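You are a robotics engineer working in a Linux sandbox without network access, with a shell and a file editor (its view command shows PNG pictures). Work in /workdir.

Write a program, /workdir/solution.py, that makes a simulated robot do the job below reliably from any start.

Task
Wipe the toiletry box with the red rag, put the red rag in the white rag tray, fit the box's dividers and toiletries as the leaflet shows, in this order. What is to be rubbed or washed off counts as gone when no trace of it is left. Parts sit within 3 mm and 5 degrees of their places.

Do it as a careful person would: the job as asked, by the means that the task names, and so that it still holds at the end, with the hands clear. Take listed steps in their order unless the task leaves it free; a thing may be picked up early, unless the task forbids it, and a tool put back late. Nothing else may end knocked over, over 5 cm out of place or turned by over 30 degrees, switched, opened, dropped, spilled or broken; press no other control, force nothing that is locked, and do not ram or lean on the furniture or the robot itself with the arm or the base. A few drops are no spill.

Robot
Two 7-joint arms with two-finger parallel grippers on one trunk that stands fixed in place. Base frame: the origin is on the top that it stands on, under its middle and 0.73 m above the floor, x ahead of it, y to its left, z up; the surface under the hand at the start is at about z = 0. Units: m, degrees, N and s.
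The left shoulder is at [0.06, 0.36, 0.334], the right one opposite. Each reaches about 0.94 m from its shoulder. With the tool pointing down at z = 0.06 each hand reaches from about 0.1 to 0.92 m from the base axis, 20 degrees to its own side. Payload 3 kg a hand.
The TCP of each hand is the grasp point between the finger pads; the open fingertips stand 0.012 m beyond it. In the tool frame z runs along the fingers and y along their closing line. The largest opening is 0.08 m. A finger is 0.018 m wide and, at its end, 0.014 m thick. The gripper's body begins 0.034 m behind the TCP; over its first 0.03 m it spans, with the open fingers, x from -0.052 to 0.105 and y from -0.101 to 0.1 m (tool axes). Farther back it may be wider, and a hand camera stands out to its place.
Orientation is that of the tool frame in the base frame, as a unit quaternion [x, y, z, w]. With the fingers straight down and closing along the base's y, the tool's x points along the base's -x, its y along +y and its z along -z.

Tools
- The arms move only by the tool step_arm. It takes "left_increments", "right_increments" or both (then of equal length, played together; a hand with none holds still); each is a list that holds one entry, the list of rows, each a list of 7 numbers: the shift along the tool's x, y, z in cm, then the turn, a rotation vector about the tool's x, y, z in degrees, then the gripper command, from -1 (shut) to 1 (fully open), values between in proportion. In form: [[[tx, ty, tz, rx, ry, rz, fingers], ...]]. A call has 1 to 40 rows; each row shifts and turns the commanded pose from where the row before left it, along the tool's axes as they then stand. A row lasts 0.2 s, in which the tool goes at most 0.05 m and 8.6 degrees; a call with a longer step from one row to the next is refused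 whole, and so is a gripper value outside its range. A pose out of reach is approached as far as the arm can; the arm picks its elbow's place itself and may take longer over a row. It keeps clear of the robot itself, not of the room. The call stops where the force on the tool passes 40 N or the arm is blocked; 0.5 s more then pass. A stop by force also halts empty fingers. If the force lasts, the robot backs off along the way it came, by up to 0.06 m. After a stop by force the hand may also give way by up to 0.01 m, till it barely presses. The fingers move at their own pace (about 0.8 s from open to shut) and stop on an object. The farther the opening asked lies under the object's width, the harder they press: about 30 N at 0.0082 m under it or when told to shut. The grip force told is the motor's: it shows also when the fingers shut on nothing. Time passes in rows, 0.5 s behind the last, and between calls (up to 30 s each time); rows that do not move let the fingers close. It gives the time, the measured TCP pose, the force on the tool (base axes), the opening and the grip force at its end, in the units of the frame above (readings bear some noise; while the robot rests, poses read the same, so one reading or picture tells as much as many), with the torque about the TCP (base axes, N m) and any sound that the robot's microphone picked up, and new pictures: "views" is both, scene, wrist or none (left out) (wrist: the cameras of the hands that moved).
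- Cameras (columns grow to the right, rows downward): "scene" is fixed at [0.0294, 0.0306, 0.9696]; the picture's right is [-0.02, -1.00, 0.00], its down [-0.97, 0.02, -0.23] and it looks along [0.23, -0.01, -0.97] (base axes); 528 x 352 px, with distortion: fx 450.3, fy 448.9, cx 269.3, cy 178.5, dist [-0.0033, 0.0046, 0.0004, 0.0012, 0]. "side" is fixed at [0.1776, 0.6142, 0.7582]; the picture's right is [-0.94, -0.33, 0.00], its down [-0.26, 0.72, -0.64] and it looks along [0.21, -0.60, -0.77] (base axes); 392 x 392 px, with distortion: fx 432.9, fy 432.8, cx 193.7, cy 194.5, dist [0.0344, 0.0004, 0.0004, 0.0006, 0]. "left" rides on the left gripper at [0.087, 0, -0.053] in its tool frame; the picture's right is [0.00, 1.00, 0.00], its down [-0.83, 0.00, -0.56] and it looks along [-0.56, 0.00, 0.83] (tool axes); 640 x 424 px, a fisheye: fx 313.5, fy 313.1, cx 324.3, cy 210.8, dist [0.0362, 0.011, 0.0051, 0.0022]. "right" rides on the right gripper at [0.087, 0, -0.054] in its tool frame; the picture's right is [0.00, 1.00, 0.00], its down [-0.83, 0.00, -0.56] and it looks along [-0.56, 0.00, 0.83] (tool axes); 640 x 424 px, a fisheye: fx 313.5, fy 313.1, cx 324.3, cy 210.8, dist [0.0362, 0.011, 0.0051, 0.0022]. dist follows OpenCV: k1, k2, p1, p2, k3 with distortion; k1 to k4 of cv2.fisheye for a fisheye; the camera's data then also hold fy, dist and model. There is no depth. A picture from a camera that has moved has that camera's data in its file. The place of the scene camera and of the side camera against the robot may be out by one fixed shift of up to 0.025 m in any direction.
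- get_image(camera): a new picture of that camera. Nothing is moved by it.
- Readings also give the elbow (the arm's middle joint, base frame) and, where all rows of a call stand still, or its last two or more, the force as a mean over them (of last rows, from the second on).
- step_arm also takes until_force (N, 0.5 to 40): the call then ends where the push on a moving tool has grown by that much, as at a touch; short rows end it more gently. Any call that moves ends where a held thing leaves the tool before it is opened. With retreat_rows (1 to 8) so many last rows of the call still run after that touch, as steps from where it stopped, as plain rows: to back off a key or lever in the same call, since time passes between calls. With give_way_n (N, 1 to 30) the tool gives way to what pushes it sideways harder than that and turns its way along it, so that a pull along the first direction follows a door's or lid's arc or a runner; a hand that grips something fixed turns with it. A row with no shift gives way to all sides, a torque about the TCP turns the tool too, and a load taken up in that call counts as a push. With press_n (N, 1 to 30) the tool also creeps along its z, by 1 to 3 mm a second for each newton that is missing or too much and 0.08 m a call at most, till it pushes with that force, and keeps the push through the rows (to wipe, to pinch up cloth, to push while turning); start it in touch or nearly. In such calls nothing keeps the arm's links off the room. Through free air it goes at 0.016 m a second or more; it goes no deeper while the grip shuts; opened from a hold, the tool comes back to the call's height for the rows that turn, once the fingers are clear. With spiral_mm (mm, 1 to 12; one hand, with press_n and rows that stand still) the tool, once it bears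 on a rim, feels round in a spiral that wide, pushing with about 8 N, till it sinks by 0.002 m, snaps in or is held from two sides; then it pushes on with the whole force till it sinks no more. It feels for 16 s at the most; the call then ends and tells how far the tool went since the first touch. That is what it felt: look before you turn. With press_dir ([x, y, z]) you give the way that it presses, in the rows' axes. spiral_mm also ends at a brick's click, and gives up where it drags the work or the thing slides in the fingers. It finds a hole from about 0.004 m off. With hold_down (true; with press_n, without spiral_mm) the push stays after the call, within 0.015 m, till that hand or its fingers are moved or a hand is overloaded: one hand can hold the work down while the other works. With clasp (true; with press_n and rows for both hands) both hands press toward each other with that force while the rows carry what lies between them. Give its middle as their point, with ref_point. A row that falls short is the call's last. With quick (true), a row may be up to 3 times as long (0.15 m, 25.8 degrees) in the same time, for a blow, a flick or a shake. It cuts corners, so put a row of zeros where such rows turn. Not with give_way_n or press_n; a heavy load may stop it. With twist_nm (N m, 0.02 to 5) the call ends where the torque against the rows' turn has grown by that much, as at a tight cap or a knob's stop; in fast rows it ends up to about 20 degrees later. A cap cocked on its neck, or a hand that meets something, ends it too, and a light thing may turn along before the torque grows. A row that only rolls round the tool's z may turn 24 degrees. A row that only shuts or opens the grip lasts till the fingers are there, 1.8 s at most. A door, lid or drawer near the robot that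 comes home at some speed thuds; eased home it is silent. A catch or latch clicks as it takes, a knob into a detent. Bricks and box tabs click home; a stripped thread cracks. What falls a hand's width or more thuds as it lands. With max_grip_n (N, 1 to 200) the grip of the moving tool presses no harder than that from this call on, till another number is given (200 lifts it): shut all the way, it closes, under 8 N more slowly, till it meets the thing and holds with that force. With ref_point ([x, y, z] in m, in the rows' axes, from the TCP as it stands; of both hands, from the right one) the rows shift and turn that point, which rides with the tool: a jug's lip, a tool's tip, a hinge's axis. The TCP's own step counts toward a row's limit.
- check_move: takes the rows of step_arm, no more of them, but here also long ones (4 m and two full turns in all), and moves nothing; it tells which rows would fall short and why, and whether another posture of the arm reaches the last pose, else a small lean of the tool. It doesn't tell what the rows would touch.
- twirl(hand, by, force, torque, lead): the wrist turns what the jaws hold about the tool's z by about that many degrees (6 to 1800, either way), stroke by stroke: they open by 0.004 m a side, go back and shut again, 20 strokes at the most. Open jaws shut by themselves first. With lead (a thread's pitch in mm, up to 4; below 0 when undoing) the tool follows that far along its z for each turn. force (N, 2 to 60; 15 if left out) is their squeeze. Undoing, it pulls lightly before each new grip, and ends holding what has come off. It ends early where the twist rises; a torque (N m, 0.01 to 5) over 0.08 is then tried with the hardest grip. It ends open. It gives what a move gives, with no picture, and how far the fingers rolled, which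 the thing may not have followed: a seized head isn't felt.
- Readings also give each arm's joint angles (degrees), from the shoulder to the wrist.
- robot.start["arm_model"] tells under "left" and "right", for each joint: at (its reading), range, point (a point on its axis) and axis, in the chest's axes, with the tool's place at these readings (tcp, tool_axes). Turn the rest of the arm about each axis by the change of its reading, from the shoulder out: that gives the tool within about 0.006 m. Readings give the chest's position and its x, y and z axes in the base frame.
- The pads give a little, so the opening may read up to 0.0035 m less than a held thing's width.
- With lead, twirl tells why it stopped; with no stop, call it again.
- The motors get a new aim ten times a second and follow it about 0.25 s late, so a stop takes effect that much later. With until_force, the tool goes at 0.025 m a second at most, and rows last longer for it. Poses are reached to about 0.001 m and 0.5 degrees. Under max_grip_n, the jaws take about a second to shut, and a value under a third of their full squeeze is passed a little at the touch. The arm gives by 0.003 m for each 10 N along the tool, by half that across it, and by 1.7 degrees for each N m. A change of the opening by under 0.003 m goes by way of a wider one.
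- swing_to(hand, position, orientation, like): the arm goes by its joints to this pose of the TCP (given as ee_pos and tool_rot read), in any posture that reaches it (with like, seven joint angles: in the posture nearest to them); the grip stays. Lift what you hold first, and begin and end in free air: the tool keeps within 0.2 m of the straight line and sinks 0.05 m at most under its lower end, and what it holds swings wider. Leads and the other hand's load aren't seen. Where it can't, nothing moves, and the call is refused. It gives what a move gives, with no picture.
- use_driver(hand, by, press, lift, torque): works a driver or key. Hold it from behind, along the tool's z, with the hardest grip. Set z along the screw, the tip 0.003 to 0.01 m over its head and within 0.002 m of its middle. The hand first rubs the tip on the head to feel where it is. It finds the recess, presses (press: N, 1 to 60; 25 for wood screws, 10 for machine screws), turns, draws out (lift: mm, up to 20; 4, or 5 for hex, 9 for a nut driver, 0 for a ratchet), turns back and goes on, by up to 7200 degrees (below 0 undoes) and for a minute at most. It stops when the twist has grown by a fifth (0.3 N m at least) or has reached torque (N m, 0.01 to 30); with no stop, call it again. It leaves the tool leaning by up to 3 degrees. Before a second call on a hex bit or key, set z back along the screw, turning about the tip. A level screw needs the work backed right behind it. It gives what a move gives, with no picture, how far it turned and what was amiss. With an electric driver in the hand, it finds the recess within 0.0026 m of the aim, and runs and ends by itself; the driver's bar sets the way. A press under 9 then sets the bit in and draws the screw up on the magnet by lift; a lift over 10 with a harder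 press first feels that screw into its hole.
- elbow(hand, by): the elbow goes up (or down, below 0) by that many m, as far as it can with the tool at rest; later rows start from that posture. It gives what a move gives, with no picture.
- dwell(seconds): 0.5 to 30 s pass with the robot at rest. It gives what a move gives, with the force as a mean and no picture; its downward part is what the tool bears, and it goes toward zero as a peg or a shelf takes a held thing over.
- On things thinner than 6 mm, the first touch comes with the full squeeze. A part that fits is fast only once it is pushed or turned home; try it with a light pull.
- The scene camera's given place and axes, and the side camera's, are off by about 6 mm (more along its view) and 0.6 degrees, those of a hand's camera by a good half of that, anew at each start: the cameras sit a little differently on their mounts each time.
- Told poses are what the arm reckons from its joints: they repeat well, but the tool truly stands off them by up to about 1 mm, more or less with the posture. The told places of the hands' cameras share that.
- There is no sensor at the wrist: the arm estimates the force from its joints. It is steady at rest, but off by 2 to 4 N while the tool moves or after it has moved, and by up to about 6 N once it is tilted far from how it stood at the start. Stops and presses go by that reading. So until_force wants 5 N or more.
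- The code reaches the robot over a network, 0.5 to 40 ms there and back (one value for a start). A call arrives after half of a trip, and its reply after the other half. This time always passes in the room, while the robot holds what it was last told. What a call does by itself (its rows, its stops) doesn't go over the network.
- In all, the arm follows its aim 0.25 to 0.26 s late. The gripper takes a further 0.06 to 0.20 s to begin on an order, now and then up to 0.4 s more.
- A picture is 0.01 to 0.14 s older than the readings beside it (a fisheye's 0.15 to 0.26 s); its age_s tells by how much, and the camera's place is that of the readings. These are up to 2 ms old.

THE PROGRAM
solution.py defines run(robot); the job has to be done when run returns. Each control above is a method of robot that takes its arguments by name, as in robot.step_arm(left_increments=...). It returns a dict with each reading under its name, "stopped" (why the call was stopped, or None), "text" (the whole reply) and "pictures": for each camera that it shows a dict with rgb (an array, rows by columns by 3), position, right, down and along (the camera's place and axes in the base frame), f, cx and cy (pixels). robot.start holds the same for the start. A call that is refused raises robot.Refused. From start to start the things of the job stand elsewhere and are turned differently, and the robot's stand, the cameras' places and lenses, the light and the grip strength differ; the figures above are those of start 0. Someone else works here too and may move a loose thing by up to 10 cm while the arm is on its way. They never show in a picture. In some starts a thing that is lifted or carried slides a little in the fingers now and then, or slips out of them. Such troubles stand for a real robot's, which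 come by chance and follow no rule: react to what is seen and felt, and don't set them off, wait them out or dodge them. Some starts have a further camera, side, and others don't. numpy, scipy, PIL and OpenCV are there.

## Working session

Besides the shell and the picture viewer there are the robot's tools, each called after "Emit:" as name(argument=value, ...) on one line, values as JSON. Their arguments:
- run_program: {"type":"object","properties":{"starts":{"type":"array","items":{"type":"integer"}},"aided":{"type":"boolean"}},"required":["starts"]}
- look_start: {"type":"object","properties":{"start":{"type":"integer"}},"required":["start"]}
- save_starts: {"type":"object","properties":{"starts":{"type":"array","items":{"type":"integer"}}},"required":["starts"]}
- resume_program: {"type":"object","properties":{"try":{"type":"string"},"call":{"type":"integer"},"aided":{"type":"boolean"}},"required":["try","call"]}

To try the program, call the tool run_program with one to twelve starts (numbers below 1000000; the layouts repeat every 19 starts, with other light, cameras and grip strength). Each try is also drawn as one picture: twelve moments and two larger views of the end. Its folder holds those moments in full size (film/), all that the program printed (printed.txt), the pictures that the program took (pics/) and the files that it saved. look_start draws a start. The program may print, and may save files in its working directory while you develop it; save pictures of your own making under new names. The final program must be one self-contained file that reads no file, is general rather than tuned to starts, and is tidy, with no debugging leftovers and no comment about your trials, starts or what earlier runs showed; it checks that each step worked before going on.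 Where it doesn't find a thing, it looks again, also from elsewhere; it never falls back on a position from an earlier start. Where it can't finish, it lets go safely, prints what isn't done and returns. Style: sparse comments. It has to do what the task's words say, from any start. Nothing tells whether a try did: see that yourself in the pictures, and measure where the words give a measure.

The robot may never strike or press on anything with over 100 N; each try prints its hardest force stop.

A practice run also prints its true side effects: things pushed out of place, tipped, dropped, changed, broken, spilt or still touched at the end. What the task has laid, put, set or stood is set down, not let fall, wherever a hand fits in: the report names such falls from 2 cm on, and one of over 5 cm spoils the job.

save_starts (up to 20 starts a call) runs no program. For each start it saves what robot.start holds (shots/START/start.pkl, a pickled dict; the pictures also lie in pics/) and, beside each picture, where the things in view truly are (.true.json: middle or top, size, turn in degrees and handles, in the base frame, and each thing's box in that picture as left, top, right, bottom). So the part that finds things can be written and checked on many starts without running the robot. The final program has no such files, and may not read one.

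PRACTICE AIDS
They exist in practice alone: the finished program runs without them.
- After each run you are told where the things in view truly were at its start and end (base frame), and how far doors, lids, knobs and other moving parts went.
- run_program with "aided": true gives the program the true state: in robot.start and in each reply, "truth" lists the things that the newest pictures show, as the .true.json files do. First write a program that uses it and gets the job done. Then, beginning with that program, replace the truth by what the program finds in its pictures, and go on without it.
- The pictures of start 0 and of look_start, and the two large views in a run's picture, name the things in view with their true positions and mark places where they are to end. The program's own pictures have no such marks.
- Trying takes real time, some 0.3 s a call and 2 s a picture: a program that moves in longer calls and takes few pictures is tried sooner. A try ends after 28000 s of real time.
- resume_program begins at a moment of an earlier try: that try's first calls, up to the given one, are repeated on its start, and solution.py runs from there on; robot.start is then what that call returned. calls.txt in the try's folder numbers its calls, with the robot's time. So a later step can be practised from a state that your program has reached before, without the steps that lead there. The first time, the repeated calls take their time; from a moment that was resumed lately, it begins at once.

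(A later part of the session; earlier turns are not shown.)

View /workdir/v/m.png

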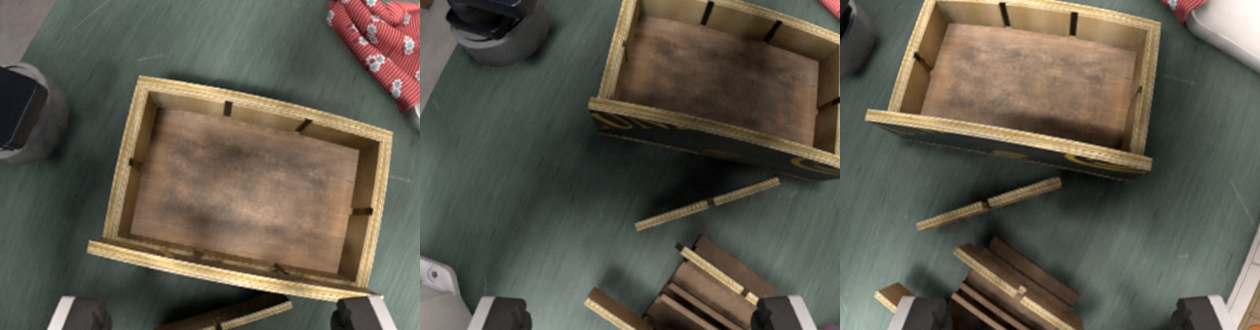

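```bash
cd /workdir && wc -l src/*.py && cat src/g_scene.py
```

```text
    85 src/a_head.py
   143 src/b_arm.py
    82 src/c_space.py
   129 src/d_shot.py
   430 src/e_things.py
   288 src/f_find.py
   218 src/g_scene.py
   169 src/h_hands.py
   109 src/i_watch.py
   147 src/j_wipe.py
   287 src/k_move.py
   182 src/l_fit.py
   125 src/m_rescue.py
    65 src/n_run.py
  2459 total


class Clutter:
    """How high unknown things can be, given where the bare table has been seen."""
    PITCH, LEVELS = 0.01, 29

    def __init__(self):
        self.grid = Grid([-0.1, -0.75], [0.72, 0.7], self.PITCH).points
        self.heights = (np.arange(self.LEVELS) + 0.3) * self.PITCH
        self.voxels = self.grid[:, :, None] + self.heights[:, None] * Z
        self.solid = np.ones(self.voxels.shape[:3], bool)
        self.solid[self.grid[:, 0, 0] < 0.45, :, 17:] = False
        self.solid[(self.grid[:, :, 0] < 0.155) & (abs(self.grid[:, :, 1]) < 0.5)] = False
        self.field = None

    def carve(self, shot):
        bare = cv2.erode(np.uint8(shot.likeness('table') * shot.open), np.ones((4, 4), np.uint8))
        self.solid[self.solid] = shot.sample(bare, self.voxels[self.solid]) < 0.5
        self.field = None

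    def vacate(self, prisms):
        self.solid[distance(self.grid, prisms) < 0.013] = False
        self.field = None

    def shape(self):
        x = self.grid[:, :, 0]
        ground = ndimage.binary_opening(self.solid[:, :, 0], np.ones((2, 2)))
        standing = np.cumprod(self.solid, 2).astype(bool) & ground[:, :, None]
        # Toward the wall stand leaflets, which are hollow and lean back.
        front = np.where(ground & (x > 0.45), x, 9).min(0)
        leaning = self.solid & (self.heights < (1.8 * (x - front) + 0.035)[:, :, None])
        return np.where((x > 0.45)[:, :, None], leaning, standing)

    def distance(self, points):
        if self.field is None:
            solid = np.pad(self.shape(), ((0, 0), (0, 0), (0, 6)))
            self.field = (ndimage.distance_transform_edt(~solid) - ndimage.distance_transform_edt(solid)
                          + np.where(solid, 0.5, -0.5)) * self.PITCH
        cells = (points - self.voxels[0, 0, 0]) / self.PITCH
        return ndimage.map_coordinates(self.field, np.moveaxis(cells, -1, 0), order=1, mode='nearest')

    def covers(self, points):
        return self.distance(points * [1, 1, 0] + Z * 0.005) < -0.004


class Rag:
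    name, in_holder = 'rag', False
    HANGING = tube(0.07, -0.1, -0.04, 0.03)

    def __init__(self):
        self.position = self.cells = None

    def find(self, shots):
        red = TABLE.view(shots, 'red', 0.024) > 0.35
        red = ndimage.binary_opening(ndimage.binary_fill_holes(ndimage.binary_closing(red, np.ones((6, 6)))),
                                     np.ones((4, 4)))
        labels, count = ndimage.label(red)
        areas = ndimage.sum(red, labels, range(1, count + 1)) * TABLE.pitch ** 2
        if count == 0 or areas.max() < 0.002:
            return False
        mask = labels == areas.argmax() + 1
        self.cells, self.depth = TABLE.points[mask], ndimage.distance_transform_edt(mask)[mask] * TABLE.pitch
        self.position = self.cells.mean(0)
        return True

    def prisms(self):
        return [prism(cell, 0, 0, 0, 0.03, 0.012) for cell in self.cells[::23]]


class Scene:
    def __init__(self):
        self.box, self.tray, self.rag = Box('toiletry box'), Tray('rag tray'), Rag()
        self.long = Divider('long divider', 0.211)
        self.shorts = [Divider('first short divider', 0.131), Divider('second short divider', 0.131)]
        self.toiletries = [Balm('balm pot'), Lotion('lotion bottle'), Toner('toner bottle')]
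        self.parts = [*self.shorts, self.long, *self.toiletries]
        self.clutter, self.dust, self.holder = Clutter(), None, {}
        # Where the fitted parts sit, in the box's frame.
        self.fitted = {}

    def solids(self, *skip):
        return [t for t in (self.box, self.tray, *self.parts) if t.position is not None and t not in skip]

    def gap(self, points, skip=(), table=True):
        prisms = [*FIXTURES, *self.holder.values(), *(p for thing in self.solids(*skip) for p in thing.prisms())]
        gap = np.minimum(distance(points, prisms), self.clutter.distance(points))
        return np.minimum(gap, points[..., 2] + 0.012) if table else gap

    def clearance(self, poses, opening, skip=()):
        points = carried(poses, np.vstack([HAND_BODY, finger_points(opening)]))
        body, fingers = np.split(points[..., 2], [len(HAND_BODY)], 1)
        return np.minimum.reduce([self.gap(points, skip, False).min(1), body.min(1), 6 * fingers.min(1) + 0.009])

    def in_box(self, point):
        return bool((abs(self.box.local(point)[:2]) < [Box.L, Box.W]).all())

    def in_view(self, thing, shot):
        points = thing.world(thing.surface)
        return shot.sees(points[points[:, 2] > points[:, 2].max() - 0.02]).mean() > 0.9

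    def follow_box(self):
        for part, (position, rotation) in self.fitted.items():
            part.position, part.rotation = self.box.world(position), self.box.rotation @ rotation

    def refine(self, thing, shots, error=0.006):
        """Fits the thing from where it is believed to be, and tells how well it fits."""
        nearest = min(np.linalg.norm(shot.origin - thing.position - Z * thing.blocks[-1][1][2]) for shot in shots)
        reaches = np.maximum(np.array([1, 0.6, 0.35, 0, 0]) * min(error * 315 / nearest, 16), [4, 4, 2.5, 1.5, 1.5])
        freedom = spread(0.01, 0.01, 0.0008, yaw=0 if thing.is_round else 10)
        if not thing.upright:
            freedom[5] = 0.15
        elif thing is self.box:
            thing.put(thing.position * [1, 1, 0], thing.yaw)
            freedom = spread(0.01, 0.01, 0.0012, 0.15, 0.15, 10)
        elif isinstance(thing, Divider) and nearest < 0.14:
            freedom[0] = 0
        others = [t for t in self.solids(thing, self.tray) if not (thing in self.fitted and isinstance(t, Divider)
                                                                   and isinstance(thing, Divider))]
        share, count = fit(thing, shots, freedom, reaches, others, not thing.upright)
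        free_ends = isinstance(thing, Divider) and thing.upright and freedom[0] and thing not in self.fitted
        if free_ends and slip_of(thing, shots):
            thing.position = thing.world(X * slip_of(thing, shots))
            share, count = fit(thing, shots, freedom, reaches, others)
        return share * min(1, count / (90 if thing is self.box else 22))

    def confirm(self, thing, shots, good=0.45, error=0.006):
        """Whether the thing still stands where it is believed to; if so, its place is made more exact."""
        before = thing.place
        if self.refine(thing, shots, error) > good and np.linalg.norm(thing.position - before[0]) < error + 0.001:
            return self.found(thing)
        thing.position, thing.rotation = before
        return False

    def locate(self, thing, shots, within=np.inf):
        """Finds a thing that stands on the table, first where it was and then all around."""
        if thing is self.rag:
            return thing.find(shots) and self.found(thing)
        if not thing.upright:
            return self.confirm(thing, shots)
        if thing.position is not None and self.confirm(thing, shots, 0.62):
            return True
        before = thing.place
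        good = 0.55 if isinstance(thing, (Box, Divider)) else 0.5
        taken = [prism(t.position, t.yaw, t.L, t.W, 1) if t is self.box else p
                 for t in self.solids(thing, self.tray) for p in t.prisms()[:1]
                 if type(t) is type(thing) or (t is self.box and thing not in self.toiletries)]
        allowed = distance(TABLE.points, taken) > 0.012
        if before[0] is not None:
            allowed &= np.linalg.norm(TABLE.points - before[0], axis=-1) < within
        ranked = []
        for score, position, yaw in candidates(thing, shots, allowed):
            for start in thing.yaws if isinstance(thing, Toner) else [yaw]:
                thing.put(position + Z * Box.FLOOR * (thing in self.toiletries and self.in_box(position)), start)
                quality = self.refine(thing, shots)
                if quality > good:
                    ranked.append((score + quality, thing.position, thing.rotation))
        thing.position, thing.rotation = max(ranked, key=lambda r: r[0])[1:] if ranked else before
        return bool(ranked) and self.found(thing)

    def guesses(self, part, shots, centre, reach):
        """Places where a part may lie or stand, going by what the pictures show besides the known things."""
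        shots = [shot.without(self.solids(part, self.tray, *self.toiletries)) for shot in shots]
        places = [(score, middle - rotation @ part.middle, rotation) for layers in part.colours()
                  for score, middle, rotation in tumbles(part, layers, shots, centre, reach, self.clutter)]
        near = np.linalg.norm(TABLE.points - centre * [1, 1, 0], axis=-1) < reach
        near &= ~self.clutter.covers(TABLE.points)
        for part.foot in (0.02, 0.008, 0.0) if isinstance(part, Divider) else [0.0]:
            places += [(score, position, turn(yaw)) for score, position, yaw in candidates(part, shots, near, 2)]
        return [place[1:] for place in sorted(places, key=lambda place: -place[0])]

    def could_rest(self, part):
        """Whether there is room for the part where it is believed to be."""
        points = part.world(part.surface)
        taken = [p for other in self.solids(part, self.tray) if other.upright for p in other.prisms()]
        return (-0.006 < points[:, 2].min() < 0.06 and (distance(points, taken) < -0.0015).mean() < 0.05
                and np.median(distance(part.world(part.spine), taken)) > 0 and self.clutter.covers(points).mean() < 0.6)

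    def settle(self, part):
        """Lets a part stand straight, or lie flat, if it nearly does and nothing props it up."""
        before, lowest = part.place, part.world(part.surface)[:, 2].min()
        if part.upright:
            part.put(part.world(part.middle) - part.middle - Z * lowest * (lowest < 0.003), part.yaw)
            part.foot = part.position[2]
        elif isinstance(part, Divider) and lowest < 0.006 and abs(part.rotation[2, 1]) > 0.93:
            middle = part.world(part.middle) * [1, 1, 0] + Z * part.HALF
            part.rotation = turn(part.yaw) @ about(X, 90 * np.sign(part.rotation[2, 1]))
            part.position = middle - part.rotation @ part.middle
            if self.gap(part.world(part.surface), [part], table=False).min() < -0.002:
                part.position, part.rotation = before
        else:
            part.position = part.position - Z * lowest * (lowest < 0.003)

    def locate_fallen(self, part, shots, centre):
        """Finds a part in any attitude, from views that lie apart."""
        before, ranked, others = part.place, [], self.solids(part, self.tray)
        part.in_holder = False
        for (position, rotation), change in product(self.guesses(part, shots, centre, 0.22), part.lookalikes):
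            part.position, part.rotation = position + rotation @ (part.middle - change @ part.middle), rotation @ change
            standing = isinstance(part, Divider) and abs(rotation[2, 2]) > 0.999
            freedom = spread(0.01, 0.01, 0.01, *[15 * (not standing)] * 2, 15)
            for reaches in ((4, 4) if standing else (9, 7, 5, 4), (4, 2.5, 1.5, 1.5)):
                share = fit(part, shots, freedom, reaches, others, True)[0]
            if share > 0.42 and self.could_rest(part):
                ranked.append((share + marked(part, shots, others), *part.place))
        part.position, part.rotation = max(ranked, key=lambda r: r[0])[1:] if ranked else before
        if ranked:
            self.settle(part)
        return bool(ranked) and self.found(part)

    def found(self, thing):
        footprint = [prism(thing.position, thing.yaw, Box.L, Box.W, 1)] if thing is self.box else thing.prisms()
        if thing.in_holder:
            self.holder[thing] = prism(thing.position, thing.yaw, 0.05, 0.022, 0.02)
        self.clutter.vacate([*footprint, *self.holder.values()])
        if thing is self.box:
            self.follow_box()
        return True
```

```bash
cd /workdir && cat src/a_head.py src/b_arm.py src/c_space.py
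```

```text
"""Wipe the toiletry box, put the rag in its tray, then fit the dividers and the toiletries.

Lengths are in metres and angles in degrees. A hand pose is (x, y, z, yaw, pitch, roll):
at zero angles the fingers point down and the hand camera is on the robot's side.
"""
from collections import namedtuple
from contextlib import suppress
from copy import copy
from functools import cached_property, lru_cache, partial
from itertools import combinations, islice, product

import cv2
import numpy as np
from scipy import ndimage
from scipy.spatial import ConvexHull
from scipy.spatial.transform import Rotation

X, Y, Z = np.eye(3)
CAMERA = np.array([0.0866, 0.0, -0.0535])
CAMERA_PITCH = 34.0
OWN_FRAME = np.zeros(3), np.eye(3)


class Failure(Exception):
    pass


def wrap(angle, period=360.0):
    return (angle + period / 2) % period - period / 2


def unit(v):
    return v / np.maximum(np.linalg.norm(v, axis=-1, keepdims=True), 1e-12)


def about(axis, angle):
    a, cross = np.radians(angle)[..., None, None], np.cross(np.eye(3), axis)
    return np.eye(3) + np.sin(a) * cross + (1 - np.cos(a)) * (cross @ cross)


def turn(yaw):
    return about(Z, yaw)


def heading(v):
    return np.degrees(np.arctan2(v[..., 1], v[..., 0]))


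def axes(pose):
    return turn(pose[..., 3]) @ about(Y, pose[..., 4]) @ about(X, pose[..., 5]) * [-1, 1, -1]


def pose_at(point, yaw, pitch=0.0, roll=0.0):
    return np.array([*point, yaw, pitch, roll], float)


def pose_from(point, rotation):
    yaw = heading(-rotation[..., 0])
    rest = turn(-yaw) @ rotation
    angles = np.stack([yaw, heading(rest[..., ::2, 0] * [-1, 1]), heading(rest[..., 1, 1:])], -1)
    return np.concatenate([point, angles], -1)


def shifted(pose, by):
    return np.concatenate([pose[..., :3] + by, pose[..., 3:]], -1)


def backed(pose, by):
    return shifted(pose, -by * axes(pose)[..., 2])


def moved(poses, before, after):
    """The poses that keep to a thing as it goes from one position and rotation to another."""
    change = after[1] @ before[1].T
    return pose_from(after[0] + (poses[..., :3] - before[0]) @ change.T, change @ axes(poses))


def between(way, step, angle):
    """Poses along the waypoints, the first one left out."""
    poses = []
    for a, b in zip(way, way[1:]):
        n = max(1, np.linalg.norm(b[:3] - a[:3]) / step, np.linalg.norm(b[3:] - a[3:]) / angle)
        poses += list(np.linspace(a, b, int(np.ceil(n)) + 1)[1:])
    return np.array(poses)


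class Arm:
    def __init__(self, robot, side):
        self.robot, self.side, self.state = robot, side, robot.start
        self.model = {k: np.array(v, float) for k, v in robot.start['arm_model'][side].items()}
        self.chest = np.array(robot.start['chest position'])
        self.shoulder = self.model['point'][0] + self.chest
        self.sign = 1 if side == 'left' else -1
        self.opening, self.load, self.refused = 0.08, None, []
        self.mount = np.zeros(6)
        self.table_colour = np.array([90.0, 100, 92])
        self.angles = np.zeros(3)
        self.resync()

    def read(self, name):
        return np.array(self.state[f'{self.side}_{name}'], float)

    @property
    def position(self):
        return self.read('ee_pos')

    @property
    def rotation(self):
        return Rotation.from_quat(self.read('tool_rot')).as_matrix()

    @property
    def width(self):
        return float(self.read('gripper_width'))

    @property
    def pose(self):
        return np.concatenate([self.position, self.angles])

    @property
    def twist(self):
        """How far the elbow has swung from its upright plane."""
        return abs(self.read('joint angles')[2])

    @property
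    def downward(self):
        return (-Z @ self.rotation).tolist()

    def resync(self):
        self.angles = self.angles + wrap(pose_from(self.position, self.rotation)[3:] - self.angles)

    def azimuth(self, points):
        return heading(np.asarray(points)[..., :2] - self.shoulder[:2])

    def unwound(self, poses):
        """The same poses with the yaw counted within the wrist's range."""
        poses = np.array(poses, float)
        middle = self.azimuth(poses) - 45 * self.sign
        poses[..., 3] = middle + wrap(poses[..., 3] - middle)
        return poses

    def joints(self, poses):
        """Joint angles with the elbow up, and their least distance from a limit."""
        poses, m = np.atleast_2d(poses), self.model
        goal, want = poses[:, :3] - self.chest, axes(poses)
        azimuth = self.azimuth(poses[:, :3] - 0.2 * want[:, :, 2])
        q = np.tile([0.0, 0, 0, 135, 0, 55, 0], (len(poses), 1))
        q[:, 0], q[:, 6] = -self.sign * azimuth, self.sign * (poses[:, 3] - azimuth)
        free = [0, 1, 3, 4, 5, 6]
        for _ in range(18):
            rot, shift, lines = np.tile(np.eye(3), (len(q), 1, 1)), np.zeros((len(q), 3)), []
            for axis, point, angle in zip(unit(m['axis']), m['point'], (q - m['at']).T):
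                lines.append((rot @ axis, rot @ point + shift))
                rot = rot @ Rotation.from_rotvec(np.radians(angle)[:, None] * axis).as_matrix()
                shift = lines[-1][1] - rot @ point
            tcp = rot @ m['tcp'] + shift
            twist = Rotation.from_matrix(want @ (rot @ m['tool_axes'].T).transpose(0, 2, 1)).as_rotvec()
            error = np.hstack([goal - tcp, 0.3 * twist])
            jac = np.stack([np.hstack([np.cross(a, tcp - p), 0.3 * a]) for a, p in lines], -1)[:, :, free]
            normal = jac.transpose(0, 2, 1) @ jac + 2e-4 * np.eye(6)
            change = np.degrees(np.linalg.solve(normal, jac.transpose(0, 2, 1) @ error[..., None])[..., 0])
            q[:, free] += change / np.maximum(1, abs(change).max(1, keepdims=True) / 25)
        low, high = m['range'].T + [[10, 0, 0, 35, 50, 36, 10], [-10, 0, 0, 0, -50, 0, -10]]
        forearm = np.linspace(lines[3][1], lines[5][1], 8)
        from_post = np.linalg.norm(forearm[..., :2] + [0.018, 0], axis=-1).min(0)
        links = np.concatenate([forearm, np.linspace(lines[6][1], tcp, 3)[:2]])
        from_other = np.linalg.norm(links[..., :2] - self.shoulder[:2] * [1, -1], axis=-1).min(0)
        margin = np.minimum.reduce([np.minimum(q - low, high - q).min(1), (from_post - 0.105) * 300,
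                                    np.interp(from_other, [0, 0.135, 0.17, 0.25], [-30, 0, 1, 20])])
        return q, np.where(np.linalg.norm(error, axis=1) < 0.003, margin, -90)

    def was_refused(self, poses):
        return (abs(poses[:, None] - np.reshape(self.refused, (-1, 6))) < [0.02, 0.02, 0.1, 20, 7, 7]).all(2).any(1)

    def rows(self, poses):
        p, rot, rows = self.position, self.rotation, []
        for pose, new in zip(poses, axes(poses)):
            twist = Rotation.from_matrix(rot.T @ new).as_rotvec(degrees=True)
            rows.append([*(100 * rot.T @ (pose[:3] - p)), *twist, self.opening / 0.04 - 1])
            p, rot = pose[:3], new
        return np.array(rows).tolist()

    def can_follow(self, way):
        poses = between([self.pose, *way], 0.12, 30.0)
        try:
            reply = self.robot.check_move(**{f'{self.side}_increments': [self.rows(poses)]})
        except self.robot.Refused:
            return False
        return f'{self.side} hand would fall short' not in reply['text']

    def play(self, rows, **options):
        for i in range(0, len(rows), 40):
            self.state = self.robot.step_arm(**{f'{self.side}_increments': [rows[i:i + 40]]}, **options)
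            if self.state['stopped']:
                break
        return self.state['stopped']

    def rest(self, count, **options):
        return self.play([[0, 0, 0, 0, 0, 0, self.opening / 0.04 - 1]] * count, **options)

    def move(self, *way, step=0.04, rest=0, **options):
        """Goes through the poses and returns why it stopped early, if it did."""
        poses = between([self.pose, *way], step, 7.0)
        stopped = self.play(self.rows(np.vstack([poses] + [poses[-1:]] * rest)), **options)
        self.angles = poses[-1, 3:].copy()
        if np.degrees(Rotation.from_matrix(self.rotation.T @ axes(poses[-1])).magnitude()) > 1.4:
            self.resync()
            self.angles = self.unwound(self.pose)[3:] if stopped else self.angles
        return stopped

    def settle(self, pose, within=0.0006):
        for _ in range(3):
            twist = np.degrees(Rotation.from_matrix(self.rotation.T @ axes(pose)).magnitude())
            if np.linalg.norm(self.position - pose[:3]) < within and twist < 500 * within:
                break
            self.move(pose, step=0.01)

    def set_fingers(self, opening):
        self.opening = float(np.clip(opening, 0, 0.08))
        self.rest(2)

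    def lift_elbow(self):
        try:
            self.state = self.robot.swing_to(hand=self.side, position=self.position.tolist(),
                                             orientation=self.read('tool_rot').tolist(),
                                             like=self.joints(self.pose)[0][0].tolist())
        except self.robot.Refused:
            pass


def shell(low, high, pitch):
    """Points on the faces of a block."""
    lines = [np.linspace(a, b, int(np.ceil((b - a) / pitch)) + 1) for a, b in zip(low, high)]
    grid = np.stack(np.meshgrid(*lines), -1).reshape(-1, len(low))
    return grid[(np.isclose(grid, low) | np.isclose(grid, high)).any(1)]


def tube(radius, low, high, pitch):
    around = np.linspace(0, 2 * np.pi, int(2 * np.pi * radius / pitch) + 1, endpoint=False)
    a, z = np.meshgrid(around, np.linspace(low, high, int((high - low) / pitch) + 2))
    return np.stack([radius * np.cos(a), radius * np.sin(a), z], -1).reshape(-1, 3)


HAND_PARTS = [
    shell([-0.022, -0.104, -0.06], [0.022, 0.104, -0.035], 0.015),
    shell([-0.031, -0.104, -0.11], [0.031, 0.104, -0.06], 0.025),
    shell([-0.053, -0.019, -0.083], [-0.029, 0.019, -0.046], 0.015),
    shell([0.075, -0.018, -0.09], [0.113, 0.018, -0.049], 0.015),
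    shell([0.03, -0.015, -0.097], [0.075, 0.015, -0.066], 0.016),
    shell([-0.03, -0.095, -0.155], [0.03, 0.095, -0.13], 0.04),
    tube(0.05, -0.16, -0.11, 0.03),
    tube(0.065, -0.3, -0.19, 0.045),
]
HAND_BODY = np.vstack(HAND_PARTS)


def finger_points(opening):
    w = opening / 2
    finger = np.vstack([shell([-0.009, w, -0.008], [0.009, w + 0.014, 0.012], 0.007),
                        shell([-0.01, w + 0.004, -0.022], [0.01, w + 0.021, -0.009], 0.01),
                        shell([-0.011, w + 0.004, -0.035], [0.011, w + 0.026, -0.023], 0.012)])
    return np.vstack([finger, finger * [1, -1, 1]])


def tip_depth(pose):
    return -(finger_points(0) @ axes(pose)[2]).min()


def carried(poses, points):
    poses = np.atleast_2d(poses)
    return poses[:, None, :3] + points @ axes(poses).transpose(0, 2, 1)


def solid_gap(points, parts):
    """How far at least each point is from the blocks that bound the parts."""
    return np.min([np.maximum(part.min(0) - points, points - part.max(0)).max(-1) for part in parts], 0)


def hand_gap(pose, opening, other_pose, other_opening):
    """How near a hand comes to the other one, as that draws back along its fingers."""
    way = np.array([backed(other_pose, by) for by in (0, 0.02, 0.045, 0.08)])
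    points = carried(way, np.vstack([HAND_BODY, finger_points(other_opening)]))
    return solid_gap((points - pose[:3]) @ axes(pose), [*HAND_PARTS, *np.split(finger_points(opening), 2)]).min()


def prism(centre, yaw, half_x, half_y, top, radius=0.0):
    return centre[0], centre[1], yaw, half_x, half_y, top, radius


def distance(points, prisms, most=0.04):
    """Signed distance from each point to the nearest of some upright prisms, up to a limit."""
    flat = points.reshape(-1, 3)
    best = np.full(len(flat), float(most))
    for x, y, yaw, half_x, half_y, top, radius in prisms:
        bound = abs(turn(yaw)[:2, :2]) @ [half_x, half_y] + radius + most
        near = np.flatnonzero((flat[:, 2] < top + most) & (abs(flat[:, 0] - x) < bound[0])
                              & (abs(flat[:, 1] - y) < bound[1]))
        local = abs((flat[near, :2] - [x, y]) @ turn(yaw)[:2, :2])
        a, b, up = local[:, 0] - half_x, local[:, 1] - half_y, flat[near, 2] - top
        side = np.hypot(np.maximum(a, 0), np.maximum(b, 0)) + np.minimum(np.maximum(a, b), 0) - radius
        gap = np.hypot(np.maximum(side, 0), np.maximum(up, 0)) + np.minimum(np.maximum(side, up), 0)
        best[near] = np.minimum(best[near], gap)
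    return best.reshape(points.shape[:-1])


# The wall behind the table, the trunk and the feet of the arms.
FIXTURES = [prism([1.178, 0], 0, 0.5, 2, 2), prism([0, 0], 0, 0, 0, 0.035, 0.053),
            prism([-0.01, 0], 0, 0.075, 0.031, 0.098), prism([-0.018, 0], 0, 0, 0, 2, 0.018),
            *(prism([0.02, y], 0, 0.04, 0, top, radius) for y in (-0.36, 0.36)
              for top, radius in ((0.1, 0.076), (0.42, 0.066))),
            *(prism([0, y], 0, 0.09, 0.097, 0.03) for y in (-0.36, 0.36))]
```

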